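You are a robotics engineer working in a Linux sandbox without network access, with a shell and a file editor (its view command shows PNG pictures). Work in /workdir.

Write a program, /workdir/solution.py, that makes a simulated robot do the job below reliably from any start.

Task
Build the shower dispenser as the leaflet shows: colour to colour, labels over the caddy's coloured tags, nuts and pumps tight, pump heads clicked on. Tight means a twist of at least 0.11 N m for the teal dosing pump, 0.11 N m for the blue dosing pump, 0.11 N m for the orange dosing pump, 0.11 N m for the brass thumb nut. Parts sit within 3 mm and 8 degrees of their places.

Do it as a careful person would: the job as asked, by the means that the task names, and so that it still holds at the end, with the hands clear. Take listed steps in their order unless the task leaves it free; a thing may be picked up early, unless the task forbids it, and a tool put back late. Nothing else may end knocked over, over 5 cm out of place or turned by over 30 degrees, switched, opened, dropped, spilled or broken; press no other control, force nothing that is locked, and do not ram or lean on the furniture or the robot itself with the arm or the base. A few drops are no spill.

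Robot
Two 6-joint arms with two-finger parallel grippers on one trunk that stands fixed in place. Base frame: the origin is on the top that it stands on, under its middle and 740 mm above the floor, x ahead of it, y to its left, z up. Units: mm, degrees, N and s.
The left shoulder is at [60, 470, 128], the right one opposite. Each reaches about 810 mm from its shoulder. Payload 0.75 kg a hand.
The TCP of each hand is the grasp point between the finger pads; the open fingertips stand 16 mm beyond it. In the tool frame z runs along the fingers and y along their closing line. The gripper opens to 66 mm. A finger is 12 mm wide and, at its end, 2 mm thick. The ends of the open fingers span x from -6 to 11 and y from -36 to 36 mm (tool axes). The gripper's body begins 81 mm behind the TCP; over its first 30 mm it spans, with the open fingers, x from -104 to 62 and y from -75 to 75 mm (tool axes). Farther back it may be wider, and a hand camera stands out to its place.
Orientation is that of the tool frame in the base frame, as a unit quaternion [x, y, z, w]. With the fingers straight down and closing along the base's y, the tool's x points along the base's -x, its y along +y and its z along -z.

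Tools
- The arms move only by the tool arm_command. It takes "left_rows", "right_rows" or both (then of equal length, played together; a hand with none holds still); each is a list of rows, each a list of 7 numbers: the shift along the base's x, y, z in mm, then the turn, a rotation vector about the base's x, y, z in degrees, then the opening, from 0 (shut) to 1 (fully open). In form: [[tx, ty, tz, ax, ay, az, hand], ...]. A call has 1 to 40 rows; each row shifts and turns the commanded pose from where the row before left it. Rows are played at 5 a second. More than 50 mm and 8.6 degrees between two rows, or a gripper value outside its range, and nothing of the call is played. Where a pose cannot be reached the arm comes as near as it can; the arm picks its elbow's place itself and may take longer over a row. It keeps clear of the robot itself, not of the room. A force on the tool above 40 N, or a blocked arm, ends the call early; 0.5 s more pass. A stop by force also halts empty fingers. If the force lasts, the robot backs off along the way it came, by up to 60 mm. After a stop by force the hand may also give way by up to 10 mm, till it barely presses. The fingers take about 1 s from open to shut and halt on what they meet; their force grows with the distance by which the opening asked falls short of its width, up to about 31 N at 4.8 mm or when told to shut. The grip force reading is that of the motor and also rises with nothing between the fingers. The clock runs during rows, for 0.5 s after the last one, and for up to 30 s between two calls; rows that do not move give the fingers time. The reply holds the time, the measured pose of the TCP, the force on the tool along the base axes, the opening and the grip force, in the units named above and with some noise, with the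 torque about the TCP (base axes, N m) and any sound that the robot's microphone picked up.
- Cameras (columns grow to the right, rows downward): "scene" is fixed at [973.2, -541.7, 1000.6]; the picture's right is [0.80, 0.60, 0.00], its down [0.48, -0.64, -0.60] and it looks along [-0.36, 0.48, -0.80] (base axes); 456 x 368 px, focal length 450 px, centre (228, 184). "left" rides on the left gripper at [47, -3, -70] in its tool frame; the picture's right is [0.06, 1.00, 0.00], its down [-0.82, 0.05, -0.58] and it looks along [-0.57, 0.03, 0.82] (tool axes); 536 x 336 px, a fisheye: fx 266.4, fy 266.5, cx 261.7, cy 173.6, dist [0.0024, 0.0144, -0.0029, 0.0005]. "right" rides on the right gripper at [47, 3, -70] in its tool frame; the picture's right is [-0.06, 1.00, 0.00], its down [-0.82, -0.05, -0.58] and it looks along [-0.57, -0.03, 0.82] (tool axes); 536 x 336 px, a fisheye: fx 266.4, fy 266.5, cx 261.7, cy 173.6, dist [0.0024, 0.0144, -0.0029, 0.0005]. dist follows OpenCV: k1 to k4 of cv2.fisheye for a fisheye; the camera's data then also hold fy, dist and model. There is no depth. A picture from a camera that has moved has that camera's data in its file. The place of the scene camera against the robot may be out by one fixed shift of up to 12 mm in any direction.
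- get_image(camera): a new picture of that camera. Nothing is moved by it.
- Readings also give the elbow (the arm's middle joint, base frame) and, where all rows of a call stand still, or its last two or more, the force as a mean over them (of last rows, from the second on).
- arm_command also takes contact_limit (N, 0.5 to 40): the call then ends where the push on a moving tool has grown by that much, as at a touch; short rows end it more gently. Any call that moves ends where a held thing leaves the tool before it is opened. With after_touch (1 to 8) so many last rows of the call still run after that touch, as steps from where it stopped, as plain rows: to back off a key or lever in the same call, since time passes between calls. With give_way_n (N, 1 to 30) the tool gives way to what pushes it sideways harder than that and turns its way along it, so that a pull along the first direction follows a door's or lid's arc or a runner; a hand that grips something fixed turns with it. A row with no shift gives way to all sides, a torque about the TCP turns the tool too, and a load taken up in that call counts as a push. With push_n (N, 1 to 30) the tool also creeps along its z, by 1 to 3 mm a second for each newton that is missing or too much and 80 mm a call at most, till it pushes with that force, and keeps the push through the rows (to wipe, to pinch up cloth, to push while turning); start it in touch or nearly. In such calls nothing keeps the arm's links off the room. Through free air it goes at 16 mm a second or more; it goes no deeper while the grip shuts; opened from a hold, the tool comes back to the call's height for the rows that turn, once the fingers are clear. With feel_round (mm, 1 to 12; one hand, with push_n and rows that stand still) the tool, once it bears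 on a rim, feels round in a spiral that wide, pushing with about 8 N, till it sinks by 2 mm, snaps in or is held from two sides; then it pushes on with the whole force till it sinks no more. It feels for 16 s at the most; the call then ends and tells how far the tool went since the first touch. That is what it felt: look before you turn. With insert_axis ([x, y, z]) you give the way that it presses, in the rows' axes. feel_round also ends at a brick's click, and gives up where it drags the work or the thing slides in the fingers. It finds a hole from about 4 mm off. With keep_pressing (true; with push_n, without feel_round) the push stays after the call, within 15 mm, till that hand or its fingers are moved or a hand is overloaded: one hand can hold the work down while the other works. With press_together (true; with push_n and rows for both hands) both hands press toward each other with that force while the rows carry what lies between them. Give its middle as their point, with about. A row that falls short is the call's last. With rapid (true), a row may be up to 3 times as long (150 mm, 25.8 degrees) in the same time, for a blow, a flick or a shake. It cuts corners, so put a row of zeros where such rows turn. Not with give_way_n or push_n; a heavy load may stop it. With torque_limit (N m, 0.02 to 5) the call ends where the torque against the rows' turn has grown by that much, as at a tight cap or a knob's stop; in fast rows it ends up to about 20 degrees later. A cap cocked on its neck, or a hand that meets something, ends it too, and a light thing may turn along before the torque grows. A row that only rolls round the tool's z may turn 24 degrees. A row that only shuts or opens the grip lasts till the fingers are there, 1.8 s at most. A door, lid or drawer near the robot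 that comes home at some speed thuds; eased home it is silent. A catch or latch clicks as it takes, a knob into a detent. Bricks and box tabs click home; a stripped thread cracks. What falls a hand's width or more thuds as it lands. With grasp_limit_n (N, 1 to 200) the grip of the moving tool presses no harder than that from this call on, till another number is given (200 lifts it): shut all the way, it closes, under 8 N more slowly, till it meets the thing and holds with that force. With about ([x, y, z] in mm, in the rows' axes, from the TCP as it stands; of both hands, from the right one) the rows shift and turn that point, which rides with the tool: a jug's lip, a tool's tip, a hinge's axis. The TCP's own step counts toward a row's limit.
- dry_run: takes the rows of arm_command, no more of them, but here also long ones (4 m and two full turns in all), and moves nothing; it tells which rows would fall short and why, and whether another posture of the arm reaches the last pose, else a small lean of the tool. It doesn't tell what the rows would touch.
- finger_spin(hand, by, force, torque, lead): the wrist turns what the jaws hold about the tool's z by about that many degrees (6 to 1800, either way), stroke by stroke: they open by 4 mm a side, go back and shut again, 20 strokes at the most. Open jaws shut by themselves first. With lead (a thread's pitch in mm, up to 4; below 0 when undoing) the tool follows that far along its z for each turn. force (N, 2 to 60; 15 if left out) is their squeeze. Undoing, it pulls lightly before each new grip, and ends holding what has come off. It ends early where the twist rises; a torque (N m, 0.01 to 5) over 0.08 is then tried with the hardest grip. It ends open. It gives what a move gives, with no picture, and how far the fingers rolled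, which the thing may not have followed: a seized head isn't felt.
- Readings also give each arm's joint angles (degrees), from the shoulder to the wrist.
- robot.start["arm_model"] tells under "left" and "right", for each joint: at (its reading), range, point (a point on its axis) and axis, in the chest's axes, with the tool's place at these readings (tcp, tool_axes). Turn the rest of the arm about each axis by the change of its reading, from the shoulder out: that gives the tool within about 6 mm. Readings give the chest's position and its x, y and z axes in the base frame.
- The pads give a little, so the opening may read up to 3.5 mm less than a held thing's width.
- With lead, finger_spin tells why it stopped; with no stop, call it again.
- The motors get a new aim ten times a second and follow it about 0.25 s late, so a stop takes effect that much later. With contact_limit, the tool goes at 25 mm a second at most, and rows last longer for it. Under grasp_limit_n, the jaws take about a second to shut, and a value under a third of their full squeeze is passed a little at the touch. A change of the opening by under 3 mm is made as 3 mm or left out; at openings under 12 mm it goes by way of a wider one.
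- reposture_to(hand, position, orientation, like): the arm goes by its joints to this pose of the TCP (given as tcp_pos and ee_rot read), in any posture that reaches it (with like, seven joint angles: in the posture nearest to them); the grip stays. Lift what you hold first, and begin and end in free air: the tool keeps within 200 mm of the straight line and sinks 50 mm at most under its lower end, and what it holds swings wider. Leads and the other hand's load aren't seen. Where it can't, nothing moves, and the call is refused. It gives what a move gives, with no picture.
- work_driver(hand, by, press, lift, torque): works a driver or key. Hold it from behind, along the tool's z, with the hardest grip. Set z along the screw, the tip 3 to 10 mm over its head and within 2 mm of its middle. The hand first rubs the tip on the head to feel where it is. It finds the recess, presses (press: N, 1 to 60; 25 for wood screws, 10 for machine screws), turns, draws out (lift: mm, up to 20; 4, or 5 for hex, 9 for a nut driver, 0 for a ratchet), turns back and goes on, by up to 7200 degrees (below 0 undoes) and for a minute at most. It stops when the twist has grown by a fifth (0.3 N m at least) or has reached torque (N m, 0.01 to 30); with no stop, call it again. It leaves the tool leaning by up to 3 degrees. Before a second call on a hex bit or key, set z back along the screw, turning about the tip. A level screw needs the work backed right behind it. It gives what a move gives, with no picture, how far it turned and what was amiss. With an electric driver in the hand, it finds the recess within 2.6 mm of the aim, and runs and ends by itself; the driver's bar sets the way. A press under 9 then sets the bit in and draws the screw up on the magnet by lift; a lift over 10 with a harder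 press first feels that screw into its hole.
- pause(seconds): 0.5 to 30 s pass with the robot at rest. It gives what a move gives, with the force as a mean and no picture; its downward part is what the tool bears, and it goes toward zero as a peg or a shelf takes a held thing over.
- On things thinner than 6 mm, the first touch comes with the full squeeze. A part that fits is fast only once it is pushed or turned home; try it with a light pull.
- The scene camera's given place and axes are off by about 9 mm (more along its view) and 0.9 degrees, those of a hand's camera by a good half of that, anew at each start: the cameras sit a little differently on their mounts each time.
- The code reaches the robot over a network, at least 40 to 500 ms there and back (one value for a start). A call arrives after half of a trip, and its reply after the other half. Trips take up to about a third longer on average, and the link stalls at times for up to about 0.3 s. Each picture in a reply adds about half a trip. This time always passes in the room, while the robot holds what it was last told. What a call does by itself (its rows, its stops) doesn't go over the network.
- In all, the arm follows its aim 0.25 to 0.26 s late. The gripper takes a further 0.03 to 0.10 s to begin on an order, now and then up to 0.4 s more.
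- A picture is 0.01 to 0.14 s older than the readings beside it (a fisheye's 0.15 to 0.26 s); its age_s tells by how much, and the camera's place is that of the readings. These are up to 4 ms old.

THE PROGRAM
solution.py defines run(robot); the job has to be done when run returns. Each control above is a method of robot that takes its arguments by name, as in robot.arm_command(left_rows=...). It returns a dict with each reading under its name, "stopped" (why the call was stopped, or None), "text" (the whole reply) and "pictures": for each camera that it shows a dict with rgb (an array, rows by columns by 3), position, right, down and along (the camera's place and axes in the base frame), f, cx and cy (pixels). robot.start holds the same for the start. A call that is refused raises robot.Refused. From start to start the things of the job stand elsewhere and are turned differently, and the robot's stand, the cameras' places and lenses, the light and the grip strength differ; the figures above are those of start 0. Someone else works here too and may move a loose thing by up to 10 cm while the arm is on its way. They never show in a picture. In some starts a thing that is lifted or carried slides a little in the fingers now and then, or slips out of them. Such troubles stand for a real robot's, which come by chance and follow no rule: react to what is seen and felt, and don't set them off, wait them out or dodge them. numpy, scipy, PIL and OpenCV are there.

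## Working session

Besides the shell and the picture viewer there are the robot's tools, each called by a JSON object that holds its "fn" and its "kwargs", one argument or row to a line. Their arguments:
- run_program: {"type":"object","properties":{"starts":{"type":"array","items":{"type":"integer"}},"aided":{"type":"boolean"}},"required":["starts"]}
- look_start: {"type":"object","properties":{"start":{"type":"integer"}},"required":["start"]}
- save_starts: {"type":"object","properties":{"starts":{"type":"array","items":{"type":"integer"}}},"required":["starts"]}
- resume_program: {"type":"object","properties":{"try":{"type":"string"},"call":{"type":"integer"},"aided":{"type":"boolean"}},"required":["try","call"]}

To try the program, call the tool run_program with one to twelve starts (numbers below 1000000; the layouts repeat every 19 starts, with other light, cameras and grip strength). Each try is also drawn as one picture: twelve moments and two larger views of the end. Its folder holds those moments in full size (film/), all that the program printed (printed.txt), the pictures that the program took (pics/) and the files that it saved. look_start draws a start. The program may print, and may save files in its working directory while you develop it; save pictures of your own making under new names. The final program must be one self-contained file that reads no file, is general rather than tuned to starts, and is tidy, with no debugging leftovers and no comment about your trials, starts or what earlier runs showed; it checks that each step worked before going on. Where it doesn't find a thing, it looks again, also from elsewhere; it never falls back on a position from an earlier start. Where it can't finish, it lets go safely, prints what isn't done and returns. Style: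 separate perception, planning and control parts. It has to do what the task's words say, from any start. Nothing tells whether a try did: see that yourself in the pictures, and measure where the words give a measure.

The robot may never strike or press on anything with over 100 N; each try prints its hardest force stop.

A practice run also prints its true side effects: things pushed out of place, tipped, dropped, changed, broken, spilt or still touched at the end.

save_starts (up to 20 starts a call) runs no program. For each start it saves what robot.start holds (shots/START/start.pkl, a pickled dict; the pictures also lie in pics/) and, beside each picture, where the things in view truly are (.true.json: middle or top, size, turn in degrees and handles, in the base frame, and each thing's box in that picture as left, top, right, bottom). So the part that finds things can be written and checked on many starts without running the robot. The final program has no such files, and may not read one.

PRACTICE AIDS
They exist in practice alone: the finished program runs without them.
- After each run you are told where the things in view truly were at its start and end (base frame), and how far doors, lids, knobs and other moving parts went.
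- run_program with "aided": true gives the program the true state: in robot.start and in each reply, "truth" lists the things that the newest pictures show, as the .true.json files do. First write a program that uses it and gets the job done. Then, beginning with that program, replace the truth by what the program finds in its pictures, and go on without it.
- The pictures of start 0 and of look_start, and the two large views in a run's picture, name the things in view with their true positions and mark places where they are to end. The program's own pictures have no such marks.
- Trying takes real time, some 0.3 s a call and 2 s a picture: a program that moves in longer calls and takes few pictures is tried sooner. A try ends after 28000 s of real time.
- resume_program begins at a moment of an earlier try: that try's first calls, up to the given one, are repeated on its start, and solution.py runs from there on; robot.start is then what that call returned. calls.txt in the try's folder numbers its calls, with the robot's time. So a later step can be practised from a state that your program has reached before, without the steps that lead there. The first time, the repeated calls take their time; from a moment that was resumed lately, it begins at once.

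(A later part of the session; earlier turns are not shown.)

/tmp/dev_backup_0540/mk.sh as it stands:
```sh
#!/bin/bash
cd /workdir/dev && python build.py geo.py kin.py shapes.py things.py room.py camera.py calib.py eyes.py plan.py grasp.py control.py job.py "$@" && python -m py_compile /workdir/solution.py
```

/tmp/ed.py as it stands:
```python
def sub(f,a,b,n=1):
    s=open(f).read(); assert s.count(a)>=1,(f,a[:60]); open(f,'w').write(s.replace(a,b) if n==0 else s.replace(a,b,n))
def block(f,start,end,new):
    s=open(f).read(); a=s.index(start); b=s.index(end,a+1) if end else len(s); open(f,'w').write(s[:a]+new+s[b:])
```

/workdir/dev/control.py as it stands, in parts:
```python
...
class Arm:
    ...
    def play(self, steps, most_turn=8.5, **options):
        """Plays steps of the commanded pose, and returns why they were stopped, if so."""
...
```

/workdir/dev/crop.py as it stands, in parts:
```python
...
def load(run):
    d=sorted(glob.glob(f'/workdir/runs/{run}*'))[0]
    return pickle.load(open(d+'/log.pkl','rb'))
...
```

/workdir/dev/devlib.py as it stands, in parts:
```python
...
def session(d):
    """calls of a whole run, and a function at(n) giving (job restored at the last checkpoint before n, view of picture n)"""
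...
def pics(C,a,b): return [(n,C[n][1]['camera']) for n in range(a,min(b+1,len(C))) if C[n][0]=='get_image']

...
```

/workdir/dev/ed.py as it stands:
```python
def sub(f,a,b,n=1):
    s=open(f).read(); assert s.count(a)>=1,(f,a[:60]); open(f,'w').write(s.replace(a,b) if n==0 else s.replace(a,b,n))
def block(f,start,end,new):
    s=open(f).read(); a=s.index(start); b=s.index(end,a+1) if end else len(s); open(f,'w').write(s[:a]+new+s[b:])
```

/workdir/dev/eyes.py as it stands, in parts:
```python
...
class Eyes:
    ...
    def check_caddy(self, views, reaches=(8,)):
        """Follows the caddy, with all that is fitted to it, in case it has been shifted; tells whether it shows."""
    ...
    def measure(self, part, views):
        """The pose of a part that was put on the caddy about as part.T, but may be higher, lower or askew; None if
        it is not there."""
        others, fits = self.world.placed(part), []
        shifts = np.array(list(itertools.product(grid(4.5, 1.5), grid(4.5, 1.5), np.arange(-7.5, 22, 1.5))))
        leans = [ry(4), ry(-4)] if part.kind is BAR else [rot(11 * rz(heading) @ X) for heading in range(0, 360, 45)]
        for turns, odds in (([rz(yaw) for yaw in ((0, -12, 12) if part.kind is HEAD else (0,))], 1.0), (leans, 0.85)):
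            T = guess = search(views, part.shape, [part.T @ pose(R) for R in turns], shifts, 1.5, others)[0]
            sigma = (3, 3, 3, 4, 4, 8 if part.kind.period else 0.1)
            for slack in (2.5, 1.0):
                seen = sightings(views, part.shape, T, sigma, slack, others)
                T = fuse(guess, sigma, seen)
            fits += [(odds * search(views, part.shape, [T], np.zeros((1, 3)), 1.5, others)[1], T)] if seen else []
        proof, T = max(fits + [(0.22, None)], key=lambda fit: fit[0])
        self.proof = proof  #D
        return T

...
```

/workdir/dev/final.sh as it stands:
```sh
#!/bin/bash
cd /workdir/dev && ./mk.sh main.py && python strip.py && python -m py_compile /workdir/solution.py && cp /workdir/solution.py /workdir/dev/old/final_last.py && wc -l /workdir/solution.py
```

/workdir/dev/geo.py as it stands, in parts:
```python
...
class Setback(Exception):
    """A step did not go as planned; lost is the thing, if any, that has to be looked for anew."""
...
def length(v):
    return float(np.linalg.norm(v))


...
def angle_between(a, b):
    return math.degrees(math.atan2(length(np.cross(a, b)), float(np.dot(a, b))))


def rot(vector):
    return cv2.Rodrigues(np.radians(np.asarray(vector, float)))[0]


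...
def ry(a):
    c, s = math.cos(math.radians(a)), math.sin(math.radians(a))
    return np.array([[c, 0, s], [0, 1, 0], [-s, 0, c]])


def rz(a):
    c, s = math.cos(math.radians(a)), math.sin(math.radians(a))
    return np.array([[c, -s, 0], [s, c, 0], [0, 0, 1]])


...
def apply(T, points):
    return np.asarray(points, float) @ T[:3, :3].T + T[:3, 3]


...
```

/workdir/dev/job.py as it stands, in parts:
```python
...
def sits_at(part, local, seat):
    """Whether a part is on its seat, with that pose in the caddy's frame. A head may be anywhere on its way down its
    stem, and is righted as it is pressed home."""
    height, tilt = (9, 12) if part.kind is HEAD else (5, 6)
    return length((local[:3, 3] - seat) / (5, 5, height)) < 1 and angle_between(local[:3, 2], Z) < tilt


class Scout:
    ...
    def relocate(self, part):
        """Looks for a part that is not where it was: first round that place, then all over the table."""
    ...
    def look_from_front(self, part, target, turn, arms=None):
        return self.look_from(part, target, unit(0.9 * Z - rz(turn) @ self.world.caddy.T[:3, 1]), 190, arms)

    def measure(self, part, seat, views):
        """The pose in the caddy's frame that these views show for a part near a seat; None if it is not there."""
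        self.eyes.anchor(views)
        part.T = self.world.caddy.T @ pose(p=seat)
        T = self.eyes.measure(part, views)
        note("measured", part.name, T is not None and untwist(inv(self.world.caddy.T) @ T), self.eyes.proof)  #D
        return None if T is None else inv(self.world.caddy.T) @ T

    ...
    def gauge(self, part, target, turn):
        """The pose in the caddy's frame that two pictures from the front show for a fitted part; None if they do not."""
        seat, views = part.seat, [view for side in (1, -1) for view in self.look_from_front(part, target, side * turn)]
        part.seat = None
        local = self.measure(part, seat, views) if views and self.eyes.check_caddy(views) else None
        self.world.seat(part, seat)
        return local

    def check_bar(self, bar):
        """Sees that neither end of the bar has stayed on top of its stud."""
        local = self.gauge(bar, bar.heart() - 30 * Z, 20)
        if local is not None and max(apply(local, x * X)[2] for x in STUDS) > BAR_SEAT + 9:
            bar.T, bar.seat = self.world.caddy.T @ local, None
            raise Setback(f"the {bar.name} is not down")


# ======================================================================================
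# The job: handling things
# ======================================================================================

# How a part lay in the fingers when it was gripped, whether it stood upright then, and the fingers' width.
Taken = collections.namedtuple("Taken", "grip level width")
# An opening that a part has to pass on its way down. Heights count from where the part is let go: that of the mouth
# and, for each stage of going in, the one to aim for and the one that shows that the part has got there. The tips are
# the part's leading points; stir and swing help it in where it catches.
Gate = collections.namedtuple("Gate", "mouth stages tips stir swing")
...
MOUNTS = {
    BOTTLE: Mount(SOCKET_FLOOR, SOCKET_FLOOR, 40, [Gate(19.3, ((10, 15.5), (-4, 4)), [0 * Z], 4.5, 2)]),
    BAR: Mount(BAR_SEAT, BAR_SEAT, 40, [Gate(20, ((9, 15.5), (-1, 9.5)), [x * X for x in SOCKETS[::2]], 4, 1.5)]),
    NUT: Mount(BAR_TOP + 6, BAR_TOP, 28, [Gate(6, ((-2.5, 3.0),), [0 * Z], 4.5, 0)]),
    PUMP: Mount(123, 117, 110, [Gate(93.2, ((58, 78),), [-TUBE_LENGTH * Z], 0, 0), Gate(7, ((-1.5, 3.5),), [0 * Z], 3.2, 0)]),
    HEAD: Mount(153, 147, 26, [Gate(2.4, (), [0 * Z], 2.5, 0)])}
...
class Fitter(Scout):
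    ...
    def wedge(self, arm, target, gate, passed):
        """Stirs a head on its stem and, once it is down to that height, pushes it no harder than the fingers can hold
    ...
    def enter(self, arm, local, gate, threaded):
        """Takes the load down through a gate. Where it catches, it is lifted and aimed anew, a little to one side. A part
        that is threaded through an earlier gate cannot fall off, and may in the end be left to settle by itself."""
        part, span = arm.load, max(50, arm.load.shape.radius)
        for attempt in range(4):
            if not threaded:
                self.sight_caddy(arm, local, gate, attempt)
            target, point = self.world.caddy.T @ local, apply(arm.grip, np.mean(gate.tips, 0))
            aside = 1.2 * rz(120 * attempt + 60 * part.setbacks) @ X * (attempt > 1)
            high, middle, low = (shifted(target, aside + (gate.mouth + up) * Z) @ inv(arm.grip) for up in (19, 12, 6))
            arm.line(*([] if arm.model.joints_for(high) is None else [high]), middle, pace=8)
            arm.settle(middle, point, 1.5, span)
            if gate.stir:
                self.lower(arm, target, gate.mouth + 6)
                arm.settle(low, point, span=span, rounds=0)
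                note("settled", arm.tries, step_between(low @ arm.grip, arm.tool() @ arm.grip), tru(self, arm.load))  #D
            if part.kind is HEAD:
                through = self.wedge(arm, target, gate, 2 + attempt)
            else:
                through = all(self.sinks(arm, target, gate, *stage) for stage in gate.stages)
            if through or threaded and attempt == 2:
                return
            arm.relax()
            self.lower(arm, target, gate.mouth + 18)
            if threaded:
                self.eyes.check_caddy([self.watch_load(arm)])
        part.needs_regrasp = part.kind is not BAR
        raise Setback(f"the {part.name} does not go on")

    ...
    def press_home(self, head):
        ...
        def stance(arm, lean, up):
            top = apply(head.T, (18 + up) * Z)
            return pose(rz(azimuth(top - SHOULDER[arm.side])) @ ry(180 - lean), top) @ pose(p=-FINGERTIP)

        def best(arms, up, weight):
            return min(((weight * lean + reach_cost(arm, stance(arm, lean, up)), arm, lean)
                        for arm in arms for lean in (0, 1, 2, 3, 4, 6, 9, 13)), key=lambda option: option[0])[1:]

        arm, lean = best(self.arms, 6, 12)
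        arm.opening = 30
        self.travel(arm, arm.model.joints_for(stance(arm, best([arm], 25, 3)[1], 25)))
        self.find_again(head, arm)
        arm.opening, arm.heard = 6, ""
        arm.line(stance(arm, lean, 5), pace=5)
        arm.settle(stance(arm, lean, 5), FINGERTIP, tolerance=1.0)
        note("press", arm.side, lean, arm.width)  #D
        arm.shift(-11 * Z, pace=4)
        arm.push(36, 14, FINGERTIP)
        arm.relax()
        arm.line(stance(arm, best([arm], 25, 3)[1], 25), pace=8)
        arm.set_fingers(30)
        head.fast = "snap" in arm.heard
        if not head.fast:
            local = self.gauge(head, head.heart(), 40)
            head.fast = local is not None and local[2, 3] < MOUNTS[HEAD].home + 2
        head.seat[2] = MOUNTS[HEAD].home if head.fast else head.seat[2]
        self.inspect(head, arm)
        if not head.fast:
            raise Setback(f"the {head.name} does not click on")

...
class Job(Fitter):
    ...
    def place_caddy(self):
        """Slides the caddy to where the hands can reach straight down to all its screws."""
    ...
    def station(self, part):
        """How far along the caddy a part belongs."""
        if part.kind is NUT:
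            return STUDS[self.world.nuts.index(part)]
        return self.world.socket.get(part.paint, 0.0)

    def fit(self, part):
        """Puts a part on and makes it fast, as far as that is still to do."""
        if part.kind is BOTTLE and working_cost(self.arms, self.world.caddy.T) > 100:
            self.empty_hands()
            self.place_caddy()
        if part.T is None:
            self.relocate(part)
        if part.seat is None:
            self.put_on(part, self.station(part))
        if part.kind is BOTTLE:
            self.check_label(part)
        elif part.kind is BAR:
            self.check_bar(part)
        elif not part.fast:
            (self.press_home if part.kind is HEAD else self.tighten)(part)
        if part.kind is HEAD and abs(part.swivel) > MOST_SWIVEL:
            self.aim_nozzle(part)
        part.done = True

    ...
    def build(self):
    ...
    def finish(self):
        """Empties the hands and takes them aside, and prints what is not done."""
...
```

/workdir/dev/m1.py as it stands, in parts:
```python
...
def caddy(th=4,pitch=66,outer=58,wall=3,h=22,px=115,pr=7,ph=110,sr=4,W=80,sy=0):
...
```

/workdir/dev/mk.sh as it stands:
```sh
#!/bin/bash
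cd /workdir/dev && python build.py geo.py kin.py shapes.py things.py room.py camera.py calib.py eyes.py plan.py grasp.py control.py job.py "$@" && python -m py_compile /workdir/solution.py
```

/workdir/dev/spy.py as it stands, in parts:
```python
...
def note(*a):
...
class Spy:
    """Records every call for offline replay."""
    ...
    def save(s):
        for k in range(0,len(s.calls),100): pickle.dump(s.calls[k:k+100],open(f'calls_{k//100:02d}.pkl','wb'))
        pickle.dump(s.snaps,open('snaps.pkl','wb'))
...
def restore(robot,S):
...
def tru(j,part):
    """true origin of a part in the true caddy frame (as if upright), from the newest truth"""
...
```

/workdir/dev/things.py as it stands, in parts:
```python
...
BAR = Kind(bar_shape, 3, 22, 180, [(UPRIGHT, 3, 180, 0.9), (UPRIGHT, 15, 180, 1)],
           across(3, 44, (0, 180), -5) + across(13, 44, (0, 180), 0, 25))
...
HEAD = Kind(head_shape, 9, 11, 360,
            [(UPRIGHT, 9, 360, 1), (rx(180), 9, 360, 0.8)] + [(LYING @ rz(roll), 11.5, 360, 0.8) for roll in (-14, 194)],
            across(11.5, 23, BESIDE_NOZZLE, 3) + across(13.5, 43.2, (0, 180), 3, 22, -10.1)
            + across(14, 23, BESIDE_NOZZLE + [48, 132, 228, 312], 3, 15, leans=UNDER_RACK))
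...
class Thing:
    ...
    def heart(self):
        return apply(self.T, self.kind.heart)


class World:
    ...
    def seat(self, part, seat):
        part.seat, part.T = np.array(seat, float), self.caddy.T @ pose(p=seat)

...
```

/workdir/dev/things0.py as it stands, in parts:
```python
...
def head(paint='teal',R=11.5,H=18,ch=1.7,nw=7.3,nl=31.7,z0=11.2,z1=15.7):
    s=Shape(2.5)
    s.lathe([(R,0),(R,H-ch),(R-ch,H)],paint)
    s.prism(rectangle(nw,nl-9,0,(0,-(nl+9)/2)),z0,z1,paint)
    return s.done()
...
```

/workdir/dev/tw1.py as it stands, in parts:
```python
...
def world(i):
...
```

```bash
cd /workdir/dev && for r in "031_start383 700 760" "040_start2018 710 770" "036_start411 618 700"; do set -- $r; echo == $1; ./lg $1 $2 $3 | grep -E "stirred|wedged|inspect|measured|press|SETBACK|pushed|relocate|CHECK" | cut -c1-190 | head -14; done; grep -n "def stir" -A28 control.py; grep -n "def push" -A28 control.py
```

```text
== 031_start383
#705 stirred [-0.6 1.7 4.0 -0.7 -0.2 0.3] || true [  1.1   1.3 156. ] yaw 1 tilt 1 caddy [335.0, 32.0] 77.0
#709 pushed 12.00 [-0.6 0.3 22.9]  [-0.3 0.7 -0.6 0.0 -0.1 0.0]
#710 wedged || true [  2.    1.5 156. ] yaw 1 tilt 1 caddy [335.0, 32.0] 77.0
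#715 inspect blue pump head 1 True [4.8 2.4 155.3] -1.03 0.39 || true [  4.   2. 156.] yaw -1 tilt 10 caddy [335.0, 32.0] 77.0
#718 inspect blue pump head 2 True [2.2 4.3 152.6] -1.04 0.55 || true [  4.   2. 156.] yaw -1 tilt 10 caddy [335.0, 32.0] 77.0
#722 press left 0 5.70
#733 pushed 30.00 [-4.2 5.5 36.4]  [-4.3 2.8 -4.5 1.7 0.9 -0.3]
#738 inspect blue pump head 1 True [8.4 9.5 159.2] -6.49 0.52 || true [  3.1   5.9 156. ] yaw -10 tilt 40 caddy [335.0, 32.0] 77.0
#741 inspect blue pump head 2 False [0.0 -0.0 153.0] -0.00 0.00 || true [  3.1   5.9 156. ] yaw -10 tilt 40 caddy [335.0, 32.0] 77.0
#745 inspect blue pump head 3 False [-0.0 -0.0 153.0] -0.00 0.00 || true [  3.1   5.9 156. ] yaw -10 tilt 40 caddy [335.0, 32.0] 77.0
#745 measured blue pump head [0.3 0.8 151.8 -31.4 22.8 -2.5] 0.45
#745 SETBACK the blue pump head sits askew
#755 SETBACK the orange pump head is not where it was
== 040_start2018
#715 stirred [0.8 0.4 1.4 0.2 0.1 0.2] || true [  2.5   1.4 156. ] yaw 2 tilt 1 caddy [332.0, 57.0] 87.0
#719 pushed 12.00 [1.5 -2.4 22.5]  [-0.6 0.6 -0.3 0.6 0.3 0.4]
#720 wedged || true [  3.4   2.5 156. ] yaw 2 tilt 0 caddy [332.0, 57.0] 87.0
#725 inspect blue pump head 1 True [0.8 0.1 153.0] 0.54 0.35 || true [  4.4   2.5 156. ] yaw 1 tilt 11 caddy [332.0, 57.0] 87.0
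#728 press left 0 5.10
#737 pushed 24.00 [-6.7 6.4 33.7]  [-1.7 3.5 -1.5 0.8 0.5 0.0]
#745 measured blue pump head [1.8 2.5 151.6 -16.2 29.3 5.1] 0.57
#747 inspect blue pump head 1 False [0.0 -0.0 153.0] -0.00 0.00 || true [  6.4   3.6 154. ] yaw 0 tilt 36 caddy [332.0, 57.0] 87.0
#751 inspect blue pump head 2 False [0.0 0.0 153.0] 0.00 0.00 || true [  6.4   3.6 154. ] yaw 0 tilt 36 caddy [332.0, 57.0] 87.0
#755 inspect blue pump head 3 False [-0.0 -0.0 153.0] 0.00 0.00 || true [  6.4   3.6 154. ] yaw 0 tilt 36 caddy [332.0, 57.0] 87.0
#755 measured blue pump head [1.7 2.1 151.9 -16.1 29.0 4.5] 0.58
#755 SETBACK the blue pump head sits askew
== 036_start411
#623 stirred [-1.5 1.1 1.3 -1.2 -0.7 0.4] || true [-64.7   3.1 155. ] yaw 0 tilt 1 caddy [338.0, 14.0] 81.0
#627 pushed 12.00 [1.8 -5.1 17.0]  [-1.7 1.6 -6.4 1.2 0.4 -0.2]
#628 wedged || true [-62.    5.5 156. ] yaw -1 tilt 30 caddy [338.0, 14.0] 81.0
#633 inspect teal pump head 1 False [-66.7 0.0 153.0] 0.00 0.00 || true [-62.    5.5 156. ] yaw -1 tilt 29 caddy [338.0, 14.0] 81.0
#636 inspect teal pump head 2 False [-66.7 -0.0 153.0] -0.00 0.20 || true [-62.    5.5 156. ] yaw -1 tilt 29 caddy [338.0, 14.0] 81.0
#640 inspect teal pump head 3 False [-66.7 0.0 153.0] 0.00 0.00 || true [-62.    5.5 156. ] yaw -1 tilt 29 caddy [338.0, 14.0] 81.0
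#640 measured teal pump head [-65.9 -0.1 151.9 -26.2 13.0 3.7] 0.56
#640 SETBACK the teal pump head sits askew
#668 stirred [-0.1 -0.1 -0.4 0.2 0.4 0.3] || true [ -0.4   0.1 153. ] yaw 0 tilt 0 caddy [338.0, 14.0] 81.0
#672 pushed 12.00 [0.6 -2.8 20.1]  [-0.3 0.3 -2.7 0.6 0.1 -0.0]
#673 wedged || true [ -0.6   1.1 151. ] yaw -1 tilt 1 caddy [338.0, 14.0] 81.0
#678 inspect blue pump head 1 True [-0.1 0.1 152.8] 0.38 0.34 || true [ -0.6   1.1 151. ] yaw -1 tilt 1 caddy [338.0, 14.0] 81.0
#681 press left 0 6.00
#687 pushed 15.00 [-2.3 5.3 15.3] heard: snap [-0.4 0.6 -4.6 0.4 0.2 0.1]
141:    def stir(self, T, point, depth, radius, swing):
142-        """Leans lightly on a point of the tool that has caught, so that it sinks by depth once it is free. Meanwhile the
143-        wrist takes it on a growing spiral round its place in the pose T, and swings it to and fro."""
144-        wrist, press = self.wrist_steps(self.q, point), self.per_newton(point)
145-        press *= -depth / (jacobian(self.side, self.q, point)[2] @ press)
146-        centre = np.r_[(apply(T, point) - apply(self.tool(), point))[:2], step_between(self.tool(), T)[5]].clip(-5, 5)
147-        slack = np.where(np.abs(press) > 0.3 * self.LEAST_STEP + 0.05, np.sign(press) * self.FRICTION, self.slack)
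148-        aims = [self.aim(self.q, self.slack)]
149-        for k in range(1, 40):
150-            share = np.interp(k, (0, 3, 33, 39), (0, 0.1, min(1, 6 / depth), 1))
151-            size = np.interp(k, (2, 8, 32, 37), (0, 0.4, 1, 0))
152-            sway = size * np.array([radius * math.cos(0.85 * k), radius * math.sin(0.85 * k), swing * math.sin(1.35 * k)])
153-            goal = self.q + share * press + wrist @ (min(k / 3, 1) * centre + sway)
154-            aims.append(self.aim(goal, slack))
155-        if self.play_aims(aims):
156-            raise Setback(f"the {self.side} arm was stopped while it eased a part in")
157-        self.note_lag(slack + goal - self.q, np.zeros(6))
158-
159-    def push(self, most, farthest, point):
160-        """Leans straight down on a point of the tool, harder and harder, till a snap is heard, or the force (N) or the
161-        depth is reached."""
162-        q, per_newton, start, force = self.q + self.strain, self.per_newton(point), self.tool(), 0.0
163-        while force < most and "snap" not in self.heard and self.force[2] < 32 and start[2, 3] - self.tool()[2, 3] < farthest:
164-            if self.play_aims([self.aim(q + (force + more) * per_newton, self.slack) for more in (0, 1.5, 3)]):
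165-                note("push stopped", force)  #D
166-                return
167-            force += 3
168-        self.strain = q + force * per_newton - self.q
169-        note("pushed", force, self.force, self.heard, step_between(start, self.tool()))  #D
159:    def push(self, most, farthest, point):
160-        """Leans straight down on a point of the tool, harder and harder, till a snap is heard, or the force (N) or the
161-        depth is reached."""
162-        q, per_newton, start, force = self.q + self.strain, self.per_newton(point), self.tool(), 0.0
163-        while force < most and "snap" not in self.heard and self.force[2] < 32 and start[2, 3] - self.tool()[2, 3] < farthest:
164-            if self.play_aims([self.aim(q + (force + more) * per_newton, self.slack) for more in (0, 1.5, 3)]):
165-                note("push stopped", force)  #D
166-                return
167-            force += 3
168-        self.strain = q + force * per_newton - self.q
169-        note("pushed", force, self.force, self.heard, step_between(start, self.tool()))  #D
170-
171-    def set_fingers(self, opening):
172-        self.opening = float(np.clip(opening, 0, FULL_OPENING))
173-        self.play([np.zeros(6)] * 2)
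174-
175-    def roll(self, angle, pace=20.0, **options):
176-        """Turns the tool about its own axis, clockwise as seen from behind."""
177-        axis = self.aim(self.q, self.slack)[:3, 2]
178-        return self.play([np.r_[0, 0, 0, angle * axis], np.zeros(6)], pace, **options)
```

```bash
cd /workdir/dev && mkdir -p old/b0335 && cp *.py old/b0335/ && grep -h "measured .*head" -A1 ../runs/0[34]*/log.txt | grep -v "^--" | cut -c1-170 | head -60; cat t_385.py; grep -n "def upright" -A3 *.py | head -5; grep -n "def seat" -A8 things.py
```

```text
#745 measured blue pump head [0.3 0.8 151.8 -31.4 22.8 -2.5] 0.45
#745 SETBACK the blue pump head sits askew
#808 measured teal pump head [-67.1 0.3 147.7 -0.8 1.8 0.2] 0.55
#808 SETBACK the teal pump head sits askew
#716 measured teal pump head [-66.9 0.4 147.3 -0.2 1.9 0.5] 0.59
#718 inspect teal pump head 1 True [-66.7 0.4 147.0] 1.38 0.51 || true [-66.5  -0.2 147. ] yaw 1 tilt 0 caddy [342.0, 28.0] 87.0
#790 measured teal pump head [-67.0 0.2 147.1 0.1 0.8 0.6] 0.59
#790 [-67.0 0.2 147.1 0.1 0.8 0.6]
#797 measured blue pump head [0.4 0.0 147.6 -0.0 -1.0 -0.3] 0.60
#797 [0.4 0.0 147.6 -0.0 -1.0 -0.3]
#804 measured orange pump head [66.6 -0.6 148.4 0.8 -0.3 -1.0] 0.53
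#804 [66.6 -0.6 148.4 0.8 -0.3 -1.0]
#640 measured teal pump head [-65.9 -0.1 151.9 -26.2 13.0 3.7] 0.56
#640 SETBACK the teal pump head sits askew
#745 measured blue pump head [1.8 2.5 151.6 -16.2 29.3 5.1] 0.57
#747 inspect blue pump head 1 False [0.0 -0.0 153.0] -0.00 0.00 || true [  6.4   3.6 154. ] yaw 0 tilt 36 caddy [332.0, 57.0] 87.0
#755 measured blue pump head [1.7 2.1 151.9 -16.1 29.0 4.5] 0.58
#755 SETBACK the blue pump head sits askew
#767 measured orange pump head [69.9 2.9 155.7 -2.4 10.1 3.3] 0.56
#769 inspect orange pump head 1 False [66.7 0.0 153.0] -0.00 0.00 || true [ 71.7   3.3 155. ] yaw 3 tilt 11 caddy [344.0, 33.0] 86.0
#777 measured orange pump head [70.3 2.6 155.9 -1.8 9.6 2.8] 0.58
#777 SETBACK the orange pump head does not click on
#806 measured orange pump head [70.4 2.2 156.4 -3.5 9.1 2.8] 0.58
#808 inspect orange pump head 1 False [66.7 0.0 153.0] 0.00 0.00 || true [ 71.6   4.3 156. ] yaw 2 tilt 11 caddy [344.0, 33.0] 86.0
#816 measured orange pump head [70.2 2.4 156.4 -3.5 9.2 2.6] 0.57
#816 SETBACK the orange pump head does not click on
#843 measured orange pump head [69.9 3.0 151.0 8.0 12.6 5.2] 0.31
#845 inspect orange pump head 1 False [66.7 -0.0 153.0] -0.00 0.00 || true [ 73.6   4.4 153. ] yaw -7 tilt 48 caddy [344.0, 33.0] 86.0
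#853 measured orange pump head [69.1 2.3 151.9 4.7 19.0 -0.6] 0.25
#853 SETBACK the orange pump head sits askew
from devlib import *
C,at=session('034_start385')
for n in list(range(698,712))+list(range(727,738)):
    c=C[n]; r=c[2]
    print(n,c[0], r.get('right_tcp_pos'), r.get('right_force'))
print(C[686][2]['text'][:300])
geo.py:98:def upright(T):
geo.py-99-    return abs(T[2, 2]) > 0.99
geo.py-100-
geo.py-101-
235:    def seat(self, part, seat):
236-        part.seat, part.T = np.array(seat, float), self.caddy.T @ pose(p=seat)
237-
238-    def put_caddy(self, T):
239-        self.caddy.T = T
240-        for part in self.fitted():
241-            self.seat(part, part.seat)
242-
243-    def floor(self, point):
```

```bash
cd /workdir/dev && cat > /tmp/e.py <<'EOF'
from ed import *
sub('eyes.py', """        leans = [ry(4), ry(-4)] if part.kind is BAR else [rot(11 * rz(heading) @ X) for heading in range(0, 360, 45)]
        for turns, odds in (([rz(yaw) for yaw in ((0, -12, 12) if part.kind is HEAD else (0,))], 1.0), (leans, 0.85)):
""", """        attitudes = [([rz(yaw) for yaw in ((0, -12, 12) if part.kind is HEAD else (0,))], 1.0)]
        for lean in {BAR: (4,), HEAD: (11, 30, 48)}.get(part.kind, (11,)):
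            attitudes.append(([rot(lean * rz(heading) @ Y) for heading in range(0, 360, 180 if part.kind is BAR else 30)], 0.85))
        for turns, odds in attitudes:
""", 1)
sub('job.py', """            raise Setback(f"the {bar.name} is not down")
""", """            raise Setback(f"the {bar.name} is not down")

    def check_head(self, head):
        \"\"\"Sees that a head is not perched to one side on top of its stem. Tells whether it is seen to be home.\"\"\"
        local, mount = self.gauge(head, head.heart(), 40), MOUNTS[HEAD]
        if local is None:
            return False
        if not sits_at(head, local, head.seat) or local[2, 3] + length(local[:2, 3] - head.seat[:2]) > mount.loose + 4:
            head.T, head.seat = self.world.caddy.T @ local, None
            raise Setback(f"the {head.name} sits askew")
        return local[2, 3] < mount.home + 2
""", 1)
sub('job.py', """        arm, lean = best(self.arms, 6, 12)
""", """        self.check_head(head)
        arm, lean = best(self.arms, 6, 12)
""", 1)
sub('job.py', """        head.fast = "snap" in arm.heard
        if not head.fast:
            local = self.gauge(head, head.heart(), 40)
            head.fast = local is not None and local[2, 3] < MOUNTS[HEAD].home + 2
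""", """        head.fast = "snap" in arm.heard or self.check_head(head)
""", 1)
sub('job.py', "self.wedge(arm, target, gate, 2 + attempt)", "self.wedge(arm, target, gate, 1 + 0.6 * attempt)", 1)
EOF
python /tmp/e.py 2>&1 | tail -3; PYTHONPATH=. python /tmp/e.py 2>&1 | tail -3; grep -n "check_head\|0.6 \* attempt" job.py
cat > /tmp/t.py <<'EOF'
from devlib import *
for run,a,b in (('040_start2023',836,843),('040_start2023',844,853),('040_start2023',760,767),('040_start2018',738,745),('036_start411',630,640)):
    C,at=session(run); P=[n for n,c in pics(C,a,b) if c!='scene']
    j,_=at(P[-1]); V=[at(n,j)[1] for n in P]
    h=[p for p in j.world.heads if not p.done and p.T is not None and p.T[2,3]>140][0]
    h.seat=None; t=time.time(); L=j.measure(h,(j.station(h),0,153),V); print(run,P,round(time.time()-t,1),angle_between(L[:3,2],Z))
EOF
PYTHONPATH=. python /tmp/t.py
```

```text
    s=open(f).read(); assert s.count(a)>=1,(f,a[:60]); open(f,'w').write(s.replace(a,b) if n==0 else s.replace(a,b,n))
                             ^^^^^^^^^^^^^
AssertionError: ('eyes.py', '        leans = [ry(4), ry(-4)] if part.kind is BAR else [ro')
248:    def check_head(self, head):
525:                through = self.wedge(arm, target, gate, 1 + 0.6 * attempt)
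632:        self.check_head(head)
646:        head.fast = "snap" in arm.heard or self.check_head(head)Traceback (most recent call last):
  File "/tmp/t.py", line 1, in <module>
    from devlib import *
  File "/workdir/dev/devlib.py", line 3, in <module>
    from job import *
  File "/workdir/dev/job.py", line 1, in <module>
    from control import *
  File "/workdir/dev/control.py", line 1, in <module>
    from grasp import *
  File "/workdir/dev/grasp.py", line 1, in <module>
    from plan import *
  File "/workdir/dev/plan.py", line 1, in <module>
    from eyes import *
  File "/workdir/dev/eyes.py", line 1, in <module>
    from calib import *
  File "/workdir/dev/calib.py", line 1, in <module>
    from camera import *
  File "/workdir/dev/camera.py", line 1, in <module>
    from room import *
  File "/workdir/dev/room.py", line 1, in <module>
    from things import *
  File "/workdir/dev/things.py", line 1, in <module>
    from shapes import *
  File "/workdir/dev/shapes.py", line 1, in <module>
    from kin import *
  File "/workdir/dev/kin.py", line 1, in <module>
    from geo import *
  File "/workdir/dev/geo.py", line 8, in <module>
    import cv2
ModuleNotFoundError: No module named 'cv2'
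```

```bash
cd /workdir/dev && diff old/b0335/job.py job.py; diff old/b0335/eyes.py eyes.py; python /tmp/t.py
```

```text
247a248,257
>     def check_head(self, head):
>         """Sees that a head is not perched to one side on top of its stem. Tells whether it is seen to be home."""
>         local, mount = self.gauge(head, head.heart(), 40), MOUNTS[HEAD]
>         if local is None:
>             return False
>         if not sits_at(head, local, head.seat) or local[2, 3] + length(local[:2, 3] - head.seat[:2]) > mount.loose + 4:
>             head.T, head.seat = self.world.caddy.T @ local, None
>             raise Setback(f"the {head.name} sits askew")
>         return local[2, 3] < mount.home + 2
> 
515c525
<                 through = self.wedge(arm, target, gate, 2 + attempt)
---
>                 through = self.wedge(arm, target, gate, 1 + 0.6 * attempt)
621a632
>         self.check_head(head)
635,638c646
<         head.fast = "snap" in arm.heard
<         if not head.fast:
<             local = self.gauge(head, head.heart(), 40)
<             head.fast = local is not None and local[2, 3] < MOUNTS[HEAD].home + 2
---
>         head.fast = "snap" in arm.heard or self.check_head(head)
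379,380c379,382
<         leans = [ry(4), ry(-4)] if part.kind is BAR else [rot(11 * rz(heading) @ X) for heading in range(0, 360, 45)]
<         for turns, odds in (([rz(yaw) for yaw in ((0, -12, 12) if part.kind is HEAD else (0,))], 1.0), (leans, 0.85)):
---
>         attitudes = [([rz(yaw) for yaw in ((0, -12, 12) if part.kind is HEAD else (0,))], 1.0)]
>         for lean in {BAR: (4,), HEAD: (11, 30, 48)}.get(part.kind, (11,)):
>             attitudes.append(([rot(lean * rz(heading) @ Y) for heading in range(0, 360, 180 if part.kind is BAR else 30)], 0.85))
>         for turns, odds in attitudes:Traceback (most recent call last):
  File "/tmp/t.py", line 1, in <module>
    from devlib import *
ModuleNotFoundError: No module named 'devlib'
```

```bash
cd /workdir/dev && cp /tmp/t.py t_h2.py && python t_h2.py
```

```text
measured orange pump head [67.1 0.7 153.5 -18.9 45.2 2.9] 0.44
040_start2023 [840, 843] 0.6 49.00633402328407
measured orange pump head [68.4 1.0 153.4 -16.7 44.3 6.1] 0.44
040_start2023 [844, 848, 852] 0.8 47.311793167873546
measured orange pump head [70.0 2.7 155.8 -2.3 10.4 3.2] 0.56
040_start2023 [764, 767] 0.6 10.637395281670155
measured blue pump head [1.8 2.5 151.6 -16.3 29.0 4.9] 0.57
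040_start2018 [742, 745] 0.6 33.275223540798216
measured teal pump head [-66.2 -0.2 152.1 -26.2 14.3 3.3] 0.58
036_start411 [632, 635, 639] 0.8 29.883941406269415
```

```bash
cd /workdir/dev && grep -n "def vantage" -A22 plan.py | head -40; cat > e_h.py <<'EOF'
from ed import *
sub('job.py', """    def fit(self, part):
""", """    def seek(self, part):
        \"\"\"Looks for a lost part. Once it has been sought on the table in vain, it may hang askew at its own seat.\"\"\"
        caddy, seat, views = self.world.caddy, (self.station(part), 0, MOUNTS[part.kind].loose), []
        for turn in (40, -40) if part.setbacks else ():
            views += self.look_from_front(part, apply(caddy.T, seat), turn)
        local = self.measure(part, seat, views) if views and self.eyes.check_caddy(views) else None
        part.T = None if local is None else caddy.T @ local
        if part.T is None:
            self.relocate(part)

    def fit(self, part):
""", 1)
sub('job.py', """            self.place_caddy()
        if part.T is None:
            self.relocate(part)
""", """            self.place_caddy()
        if part.T is None:
            self.seek(part)
""", 1)
EOF
python e_h.py; grep -n "def apply" -A3 geo.py; sed -n 725,750p ../runs/040_start2023/calls.txt | cut -c1-70;  sed -n 868,884p ../runs/040_start2023/calls.txt | cut -c1-70
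```

```text
112:def vantage(arms, world, subject, target, direction, distance):
113-    """An arm and joint angles from which its camera has a free sight of a target on the subject, from about this
114-    direction. None if there are none."""
115-    room, others, best = Room(world.placed()), world.placed(subject), (NEVER, None, None)
116-    near = [(shape, inv(T)) for shape, T in others if length(apply(T, shape.middle) - target) < shape.radius + distance]
117-    points = target + 12 * np.array([X, -X, Y, -Y, Z])
118-    for arm in arms:
119-        options = []
120-        for posture in itertools.product((-15, 0, 15, 30, 50), range(-40, 41, 20), range(-150, 151, 30), (-35, 0, 35)):
121-            T = looking_at(arm, target, distance, *posture)
122-            eye = apply(T, arm.model.mount()[:3, 3])
123-            off = angle_between(eye - target, direction)
124-            if off < 50 and reach_cost(arm, T) < NEVER:
125-                hidden = sum(shape.hides(apply(back, eye), apply(back, points)).sum() for shape, back in near)
126-                options.append((off + 0.1 * abs(posture[3]) + 12 * hidden, T))
127-        best = min(best, (*best_stand(arm, room, options), arm), key=lambda option: option[0])
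128-    return None if best[0] == NEVER else (best[2], best[1])
129-
130-
131-def lookouts(arm, world, view, hover, points):
132-    """A few choices of tool poses near the hover from which the camera, past fingers and load, sees most of what lies
133-    round these points of the caddy. Where they are several, each choice has a pose on either side of them."""
134-    whole, room = world.assembly(), Room(world.placed(arm.load))
85:def apply(T, points):
86-    return np.asarray(points, float) @ T[:3, :3].T + T[:3, 3]
87-
88-
725 1574.9 s arm_command
726 1575.4 s get_image
727 1580.2 s arm_command
728 1580.7 s get_image
729 1583.6 s arm_command
730 1584.1 s get_image
731 1586.9 s arm_command
732 1588.6 s arm_command
733 1590.0 s arm_command
734 1590.3 s get_image
735 1592.4 s arm_command
736 1594.1 s arm_command
737 1602.9 s arm_command
738 1603.1 s get_image
739 1604.6 s arm_command
740 1606.0 s arm_command
741 1607.4 s arm_command
742 1608.7 s arm_command
743 1609.0 s get_image
744 1610.9 s arm_command
745 1612.5 s arm_command
746 1614.8 s arm_command
747 1615.3 s get_image
748 1616.0 s get_image
749 1618.9 s arm_command
750 1619.4 s get_image
868 1916.0 s arm_command
869 1917.2 s arm_command
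870 1919.6 s arm_command
871 1923.2 s arm_command
872 1923.6 s get_image
873 1927.1 s arm_command
874 1927.6 s get_image
875 1931.5 s arm_command
876 1931.9 s get_image
877 1938.0 s arm_command
878 1938.5 s get_image
879 1949.7 s get_image
880 1953.2 s arm_command
881 1957.0 s arm_command
882 1957.5 s get_image
883 1965.6 s arm_command
884 1966.0 s get_image
```

```bash
cd /workdir/dev && cat > m_c.py <<'EOF'
from spy import *
def run(robot):
    t=robot.pause(seconds=0.5)['time']; n=747 if t<1800 else 878
    j=restore(Spy(robot,n+1),pickle.loads(pickle.load(open('/workdir/runs/040_start2023/snaps.pkl','rb'))[n])); j.robot.job=j; w=j.world
    for a in j.arms: a.play([np.zeros(6)])
    try:
        try: j.build(); note('DONE')
        except Exception: note(traceback.format_exc()); print(traceback.format_exc()[-400:])
        j.finish()
        for p in j.world.heads: note('end',p.name,tru(j,p))
    finally: j.robot.save()
EOF
python -c "
import pickle; S=pickle.load(open('/workdir/runs/040_start2023/snaps.pkl','rb')); print(747 in S, 878 in S)"; ./mk.sh spy.py m_c.py
```

```text
True True
```

{"fn": "resume_program", "kwargs": {
  "try": "040_start2023",
  "call": 747,
  "aided": true
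}}

```text
start 2023: the program ran to its end; ended at 1722 s after 52 calls; force stops 0; side effects: none; picture: runs/041_start2023/film.png
truly, at the start (base frame, mm): dispenser caddy middle [472.0, 27.0, 64.0], turned 66.0 degrees; teal pump bottle middle [598.0, -250.0, 65.0], turned 97.0 degrees; blue pump bottle middle [506.0, -293.0, 65.0], turned 5.0 degrees; orange pump bottle middle [435.0, -269.0, 65.0], turned 97.0 degrees; locking bar middle [543.0, -377.0, 19.0], turned -173.0 degrees; teal dosing pump middle [616.0, 328.0, 19.0], turned 175.0 degrees; teal pump head middle [527.0, 295.0, 13.0], turned 93.0 degrees; blue dosing pump middle [631.0, 483.0, 15.0], turned -110.0 degrees; blue pump head middle [532.0, 389.0, 13.0], turned -15.0 degrees; orange dosing pump middle [677.0, 398.0, 15.0], turned 169.0 degrees; orange pump head middle [488.0, 448.0, 13.0], turned 41.0 degrees; brass thumb nut middle [596.0, 324.0, 12.0], turned 93.0 degrees; brass thumb nut middle [592.0, 404.0, 12.0], turned 93.0 degrees; dispenser leaflet middle [183.0, 100.0, 133.0], turned 96.0 degrees; pump parts tray middle [519.0, 361.0, 49.0], turned 93.0 degrees; pump bottle tray middle [535.0, -308.0, 8.0], turned 97.0 degrees
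truly, at the end (base frame, mm): dispenser caddy middle [344.0, 33.0, 64.0], turned 86.0 degrees; teal pump bottle middle [339.0, -33.0, 70.0], turned 86.0 degrees; blue pump bottle middle [343.0, 33.0, 70.0], turned 86.0 degrees; orange pump bottle middle [348.0, 98.0, 70.0], turned 86.0 degrees; locking bar middle [344.0, 32.0, 113.0], turned -94.0 degrees; teal dosing pump middle [339.0, -33.0, 93.0], turned 148.0 degrees; teal pump head middle [349.0, -33.0, 156.0], turned 87.0 degrees; blue dosing pump middle [343.0, 33.0, 93.0], turned 40.0 degrees; blue pump head middle [354.0, 32.0, 156.0], turned 86.0 degrees; orange dosing pump middle [348.0, 98.0, 93.0], turned 86.0 degrees; orange pump head middle [359.0, 97.0, 156.0], turned 87.0 degrees; brass thumb nut middle [351.0, 150.0, 124.0], turned 173.0 degrees; brass thumb nut middle [336.0, -85.0, 124.0], turned -19.0 degrees; pump parts tray middle [518.0, 361.0, 49.0], turned 93.0 degrees; pump bottle tray middle [535.0, -308.0, 8.0], turned 97.0 degrees
Setback: the orange pump head sits askew.
The dispenser is built.
```

```bash
cd /workdir/dev && cut -c1-200 ../runs/041_start2023/log.txt
```

```text
#755 measured orange pump head [69.9 2.0 155.7 -13.5 12.0 1.2] 0.47
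#755 SETBACK the orange pump head sits askew
#763 plan orange pump head 127 2.92 inf (left 23 [-0.0 -0.0 -1.0]) None
#765 seen orange pump head left True [1.8 -1.4 -1.0 -2.1 -2.5 -0.9] 0.59
#767 arrived [0.1 -0.3 -3.2 0.2 0.1 -0.4]
#769 gripped [-0.4 1.0 0.3 -0.1 -0.1 0.3] 21.80 23
#771 load True [0.7 -0.1 -4.1 0.1 3.8 1.5] (0.68 0.61) 21.80
#771 plan orange pump head 1 0.00 inf (left 23.30 [-0.0 -0.1 -1.0]) None
#773 load True [-1.0 -0.1 2.1 -0.1 -1.4 -1.7] (0.67 0.64) 21.80
#775 lookout [16.6 -11.1 -0.1] True [0.2 -0.0 0.4 -0.0 0.0 -0.1] 0.47
#781 settled 2 [0.2 -0.0 -1.8 0.1 -0.4 0.0] || true [ 65.   -1.2 158. ] yaw 1 tilt 1 caddy [344.0, 33.0] 86.0
#785 stirred [-0.2 -0.5 0.9 0.1 -0.4 0.0] || true [ 64.9  -0.2 153. ] yaw 1 tilt 1 caddy [344.0, 33.0] 86.0
#789 pushed 12.00 [0.5 0.5 16.8] heard: snap [-0.3 0.6 -6.2 0.8 0.6 -0.1]
#790 wedged || true [ 64.9  -0.2 147. ] yaw 1 tilt 1 caddy [344.0, 33.0] 86.0
#795 inspect orange pump head 1 True [66.5 -0.3 146.9] 0.44 0.46 || true [ 64.9  -0.2 147. ] yaw 1 tilt 1 caddy [344.0, 33.0] 86.0
#795 CHECKPOINT orange pump head t 1716.00 cpu 10
#795 DONE
#797 end teal pump head || true [-65.5   0.7 147. ] yaw 1 tilt 0 caddy [344.0, 33.0] 86.0
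#798 end blue pump head || true [ -0.3   0.3 147. ] yaw 0 tilt 0 caddy [344.0, 33.0] 86.0
#799 end orange pump head || true [ 64.9  -0.2 147. ] yaw 1 tilt 1 caddy [344.0, 33.0] 86.0
```

{"fn": "resume_program", "kwargs": {
  "try": "040_start2023",
  "call": 878,
  "aided": true
}}

```text
start 2023: the program ran to its end; ended at 2129 s after 77 calls; force stops 0; side effects: none; picture: runs/042_start2023/film.png
truly, at the start (base frame, mm): dispenser caddy middle [472.0, 27.0, 64.0], turned 66.0 degrees; teal pump bottle middle [598.0, -250.0, 65.0], turned 97.0 degrees; blue pump bottle middle [506.0, -293.0, 65.0], turned 5.0 degrees; orange pump bottle middle [435.0, -269.0, 65.0], turned 97.0 degrees; locking bar middle [543.0, -377.0, 19.0], turned -173.0 degrees; teal dosing pump middle [616.0, 328.0, 19.0], turned 175.0 degrees; teal pump head middle [527.0, 295.0, 13.0], turned 93.0 degrees; blue dosing pump middle [631.0, 483.0, 15.0], turned -110.0 degrees; blue pump head middle [532.0, 389.0, 13.0], turned -15.0 degrees; orange dosing pump middle [677.0, 398.0, 15.0], turned 169.0 degrees; orange pump head middle [488.0, 448.0, 13.0], turned 41.0 degrees; brass thumb nut middle [596.0, 324.0, 12.0], turned 93.0 degrees; brass thumb nut middle [592.0, 404.0, 12.0], turned 93.0 degrees; dispenser leaflet middle [183.0, 100.0, 133.0], turned 96.0 degrees; pump parts tray middle [519.0, 361.0, 49.0], turned 93.0 degrees; pump bottle tray middle [535.0, -308.0, 8.0], turned 97.0 degrees
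truly, at the end (base frame, mm): dispenser caddy middle [344.0, 33.0, 64.0], turned 86.0 degrees; teal pump bottle middle [339.0, -33.0, 70.0], turned 86.0 degrees; blue pump bottle middle [343.0, 33.0, 70.0], turned 86.0 degrees; orange pump bottle middle [348.0, 99.0, 70.0], turned 86.0 degrees; locking bar middle [344.0, 32.0, 113.0], turned -94.0 degrees; teal dosing pump middle [339.0, -33.0, 93.0], turned 148.0 degrees; teal pump head middle [349.0, -33.0, 156.0], turned 87.0 degrees; blue dosing pump middle [343.0, 33.0, 93.0], turned 40.0 degrees; blue pump head middle [354.0, 32.0, 156.0], turned 86.0 degrees; orange dosing pump middle [348.0, 99.0, 93.0], turned 86.0 degrees; orange pump head middle [359.0, 98.0, 156.0], turned 87.0 degrees; brass thumb nut middle [351.0, 150.0, 124.0], turned 173.0 degrees; brass thumb nut middle [336.0, -85.0, 124.0], turned -18.0 degrees; pump parts tray middle [518.0, 361.0, 49.0], turned 93.0 degrees; pump bottle tray middle [535.0, -308.0, 8.0], turned 97.0 degrees
Setback: the orange pump head cannot be found.
The dispenser is built.
```

```bash
cd /workdir/dev && cut -c1-200 ../runs/042_start2023/log.txt
```

```text
#906 relocate orange pump head True 0.00 False False || true [ 74.6   4.5 153. ] yaw -10 tilt 52 caddy [344.0, 33.0] 86.0
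#906 SETBACK the orange pump head cannot be found
#919 measured orange pump head [67.8 1.0 153.1 -19.9 49.3 9.1] 0.40
#919 plan orange pump head 28 32.63 inf (left 23 [-0.0 -0.0 -1.0]) None
#922 seen orange pump head left True [0.6 0.8 0.8 4.5 -3.1 -4.8] 0.61
#924 arrived [-1.1 -0.7 0.0 -0.1 0.2 -0.0]
#927 held back [0.0 0.0 -0.0 -0.8 0.5 1.0]
#929 gripped [1.9 -1.5 -0.2 0.6 -0.6 0.2] 21.90 23
#931 plan orange pump head 1 0.00 inf (left 23.40 [0.0 0.0 -1.0]) None
#935 lookout [8.8 -18.0 0.0] True [-0.2 -0.0 1.1 -0.1 0.3 0.2] 0.50
#939 settled 0 [-0.3 0.0 -0.2 0.4 -0.3 0.1] || true [ 65.9  -0.1 160. ] yaw 0 tilt 0 caddy [344.0, 33.0] 86.0
#942 stirred [-0.6 -0.0 0.4 0.0 -0.3 0.2] || true [ 65.9  -0.1 152. ] yaw 1 tilt 1 caddy [344.0, 33.0] 86.0
#945 pushed 9.00 [-2.5 2.3 14.7] heard: snap [-0.0 -0.1 -5.6 0.6 0.3 -0.0]
#946 wedged || true [ 65.9  -0.1 147. ] yaw 1 tilt 0 caddy [344.0, 33.0] 86.0
#951 inspect orange pump head 1 True [66.9 0.3 147.0] 0.43 0.43 || true [ 65.9  -0.1 147. ] yaw 1 tilt 0 caddy [344.0, 33.0] 86.0
#951 CHECKPOINT orange pump head t 2122.60 cpu 19
#951 DONE
#953 end teal pump head || true [-65.5   0.7 147. ] yaw 1 tilt 0 caddy [344.0, 33.0] 86.0
#954 end blue pump head || true [ -0.3   0.3 147. ] yaw 0 tilt 0 caddy [344.0, 33.0] 86.0
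#955 end orange pump head || true [ 65.9  -0.1 147. ] yaw 1 tilt 0 caddy [344.0, 33.0] 86.0
```

```bash
cd /workdir/dev && ./final.sh; python names.py ../solution.py | grep -v "^unused [a-zA-Z_0-9]* [a-z_]* [0-9]*$"; grep -nE "note\(|tru\(|checkpoint|#D|#R|open\(|pickle|truth" ../solution.py; wc -l ../solution.py; awk 'length>132' ../solution.py | wc -l; cp ../solution.py old/final_043.py
```

```text
2740 /workdir/solution.py
unused globals ['run']
unused methods/attrs []
unknown self attrs set()
2740 ../solution.py
0
```

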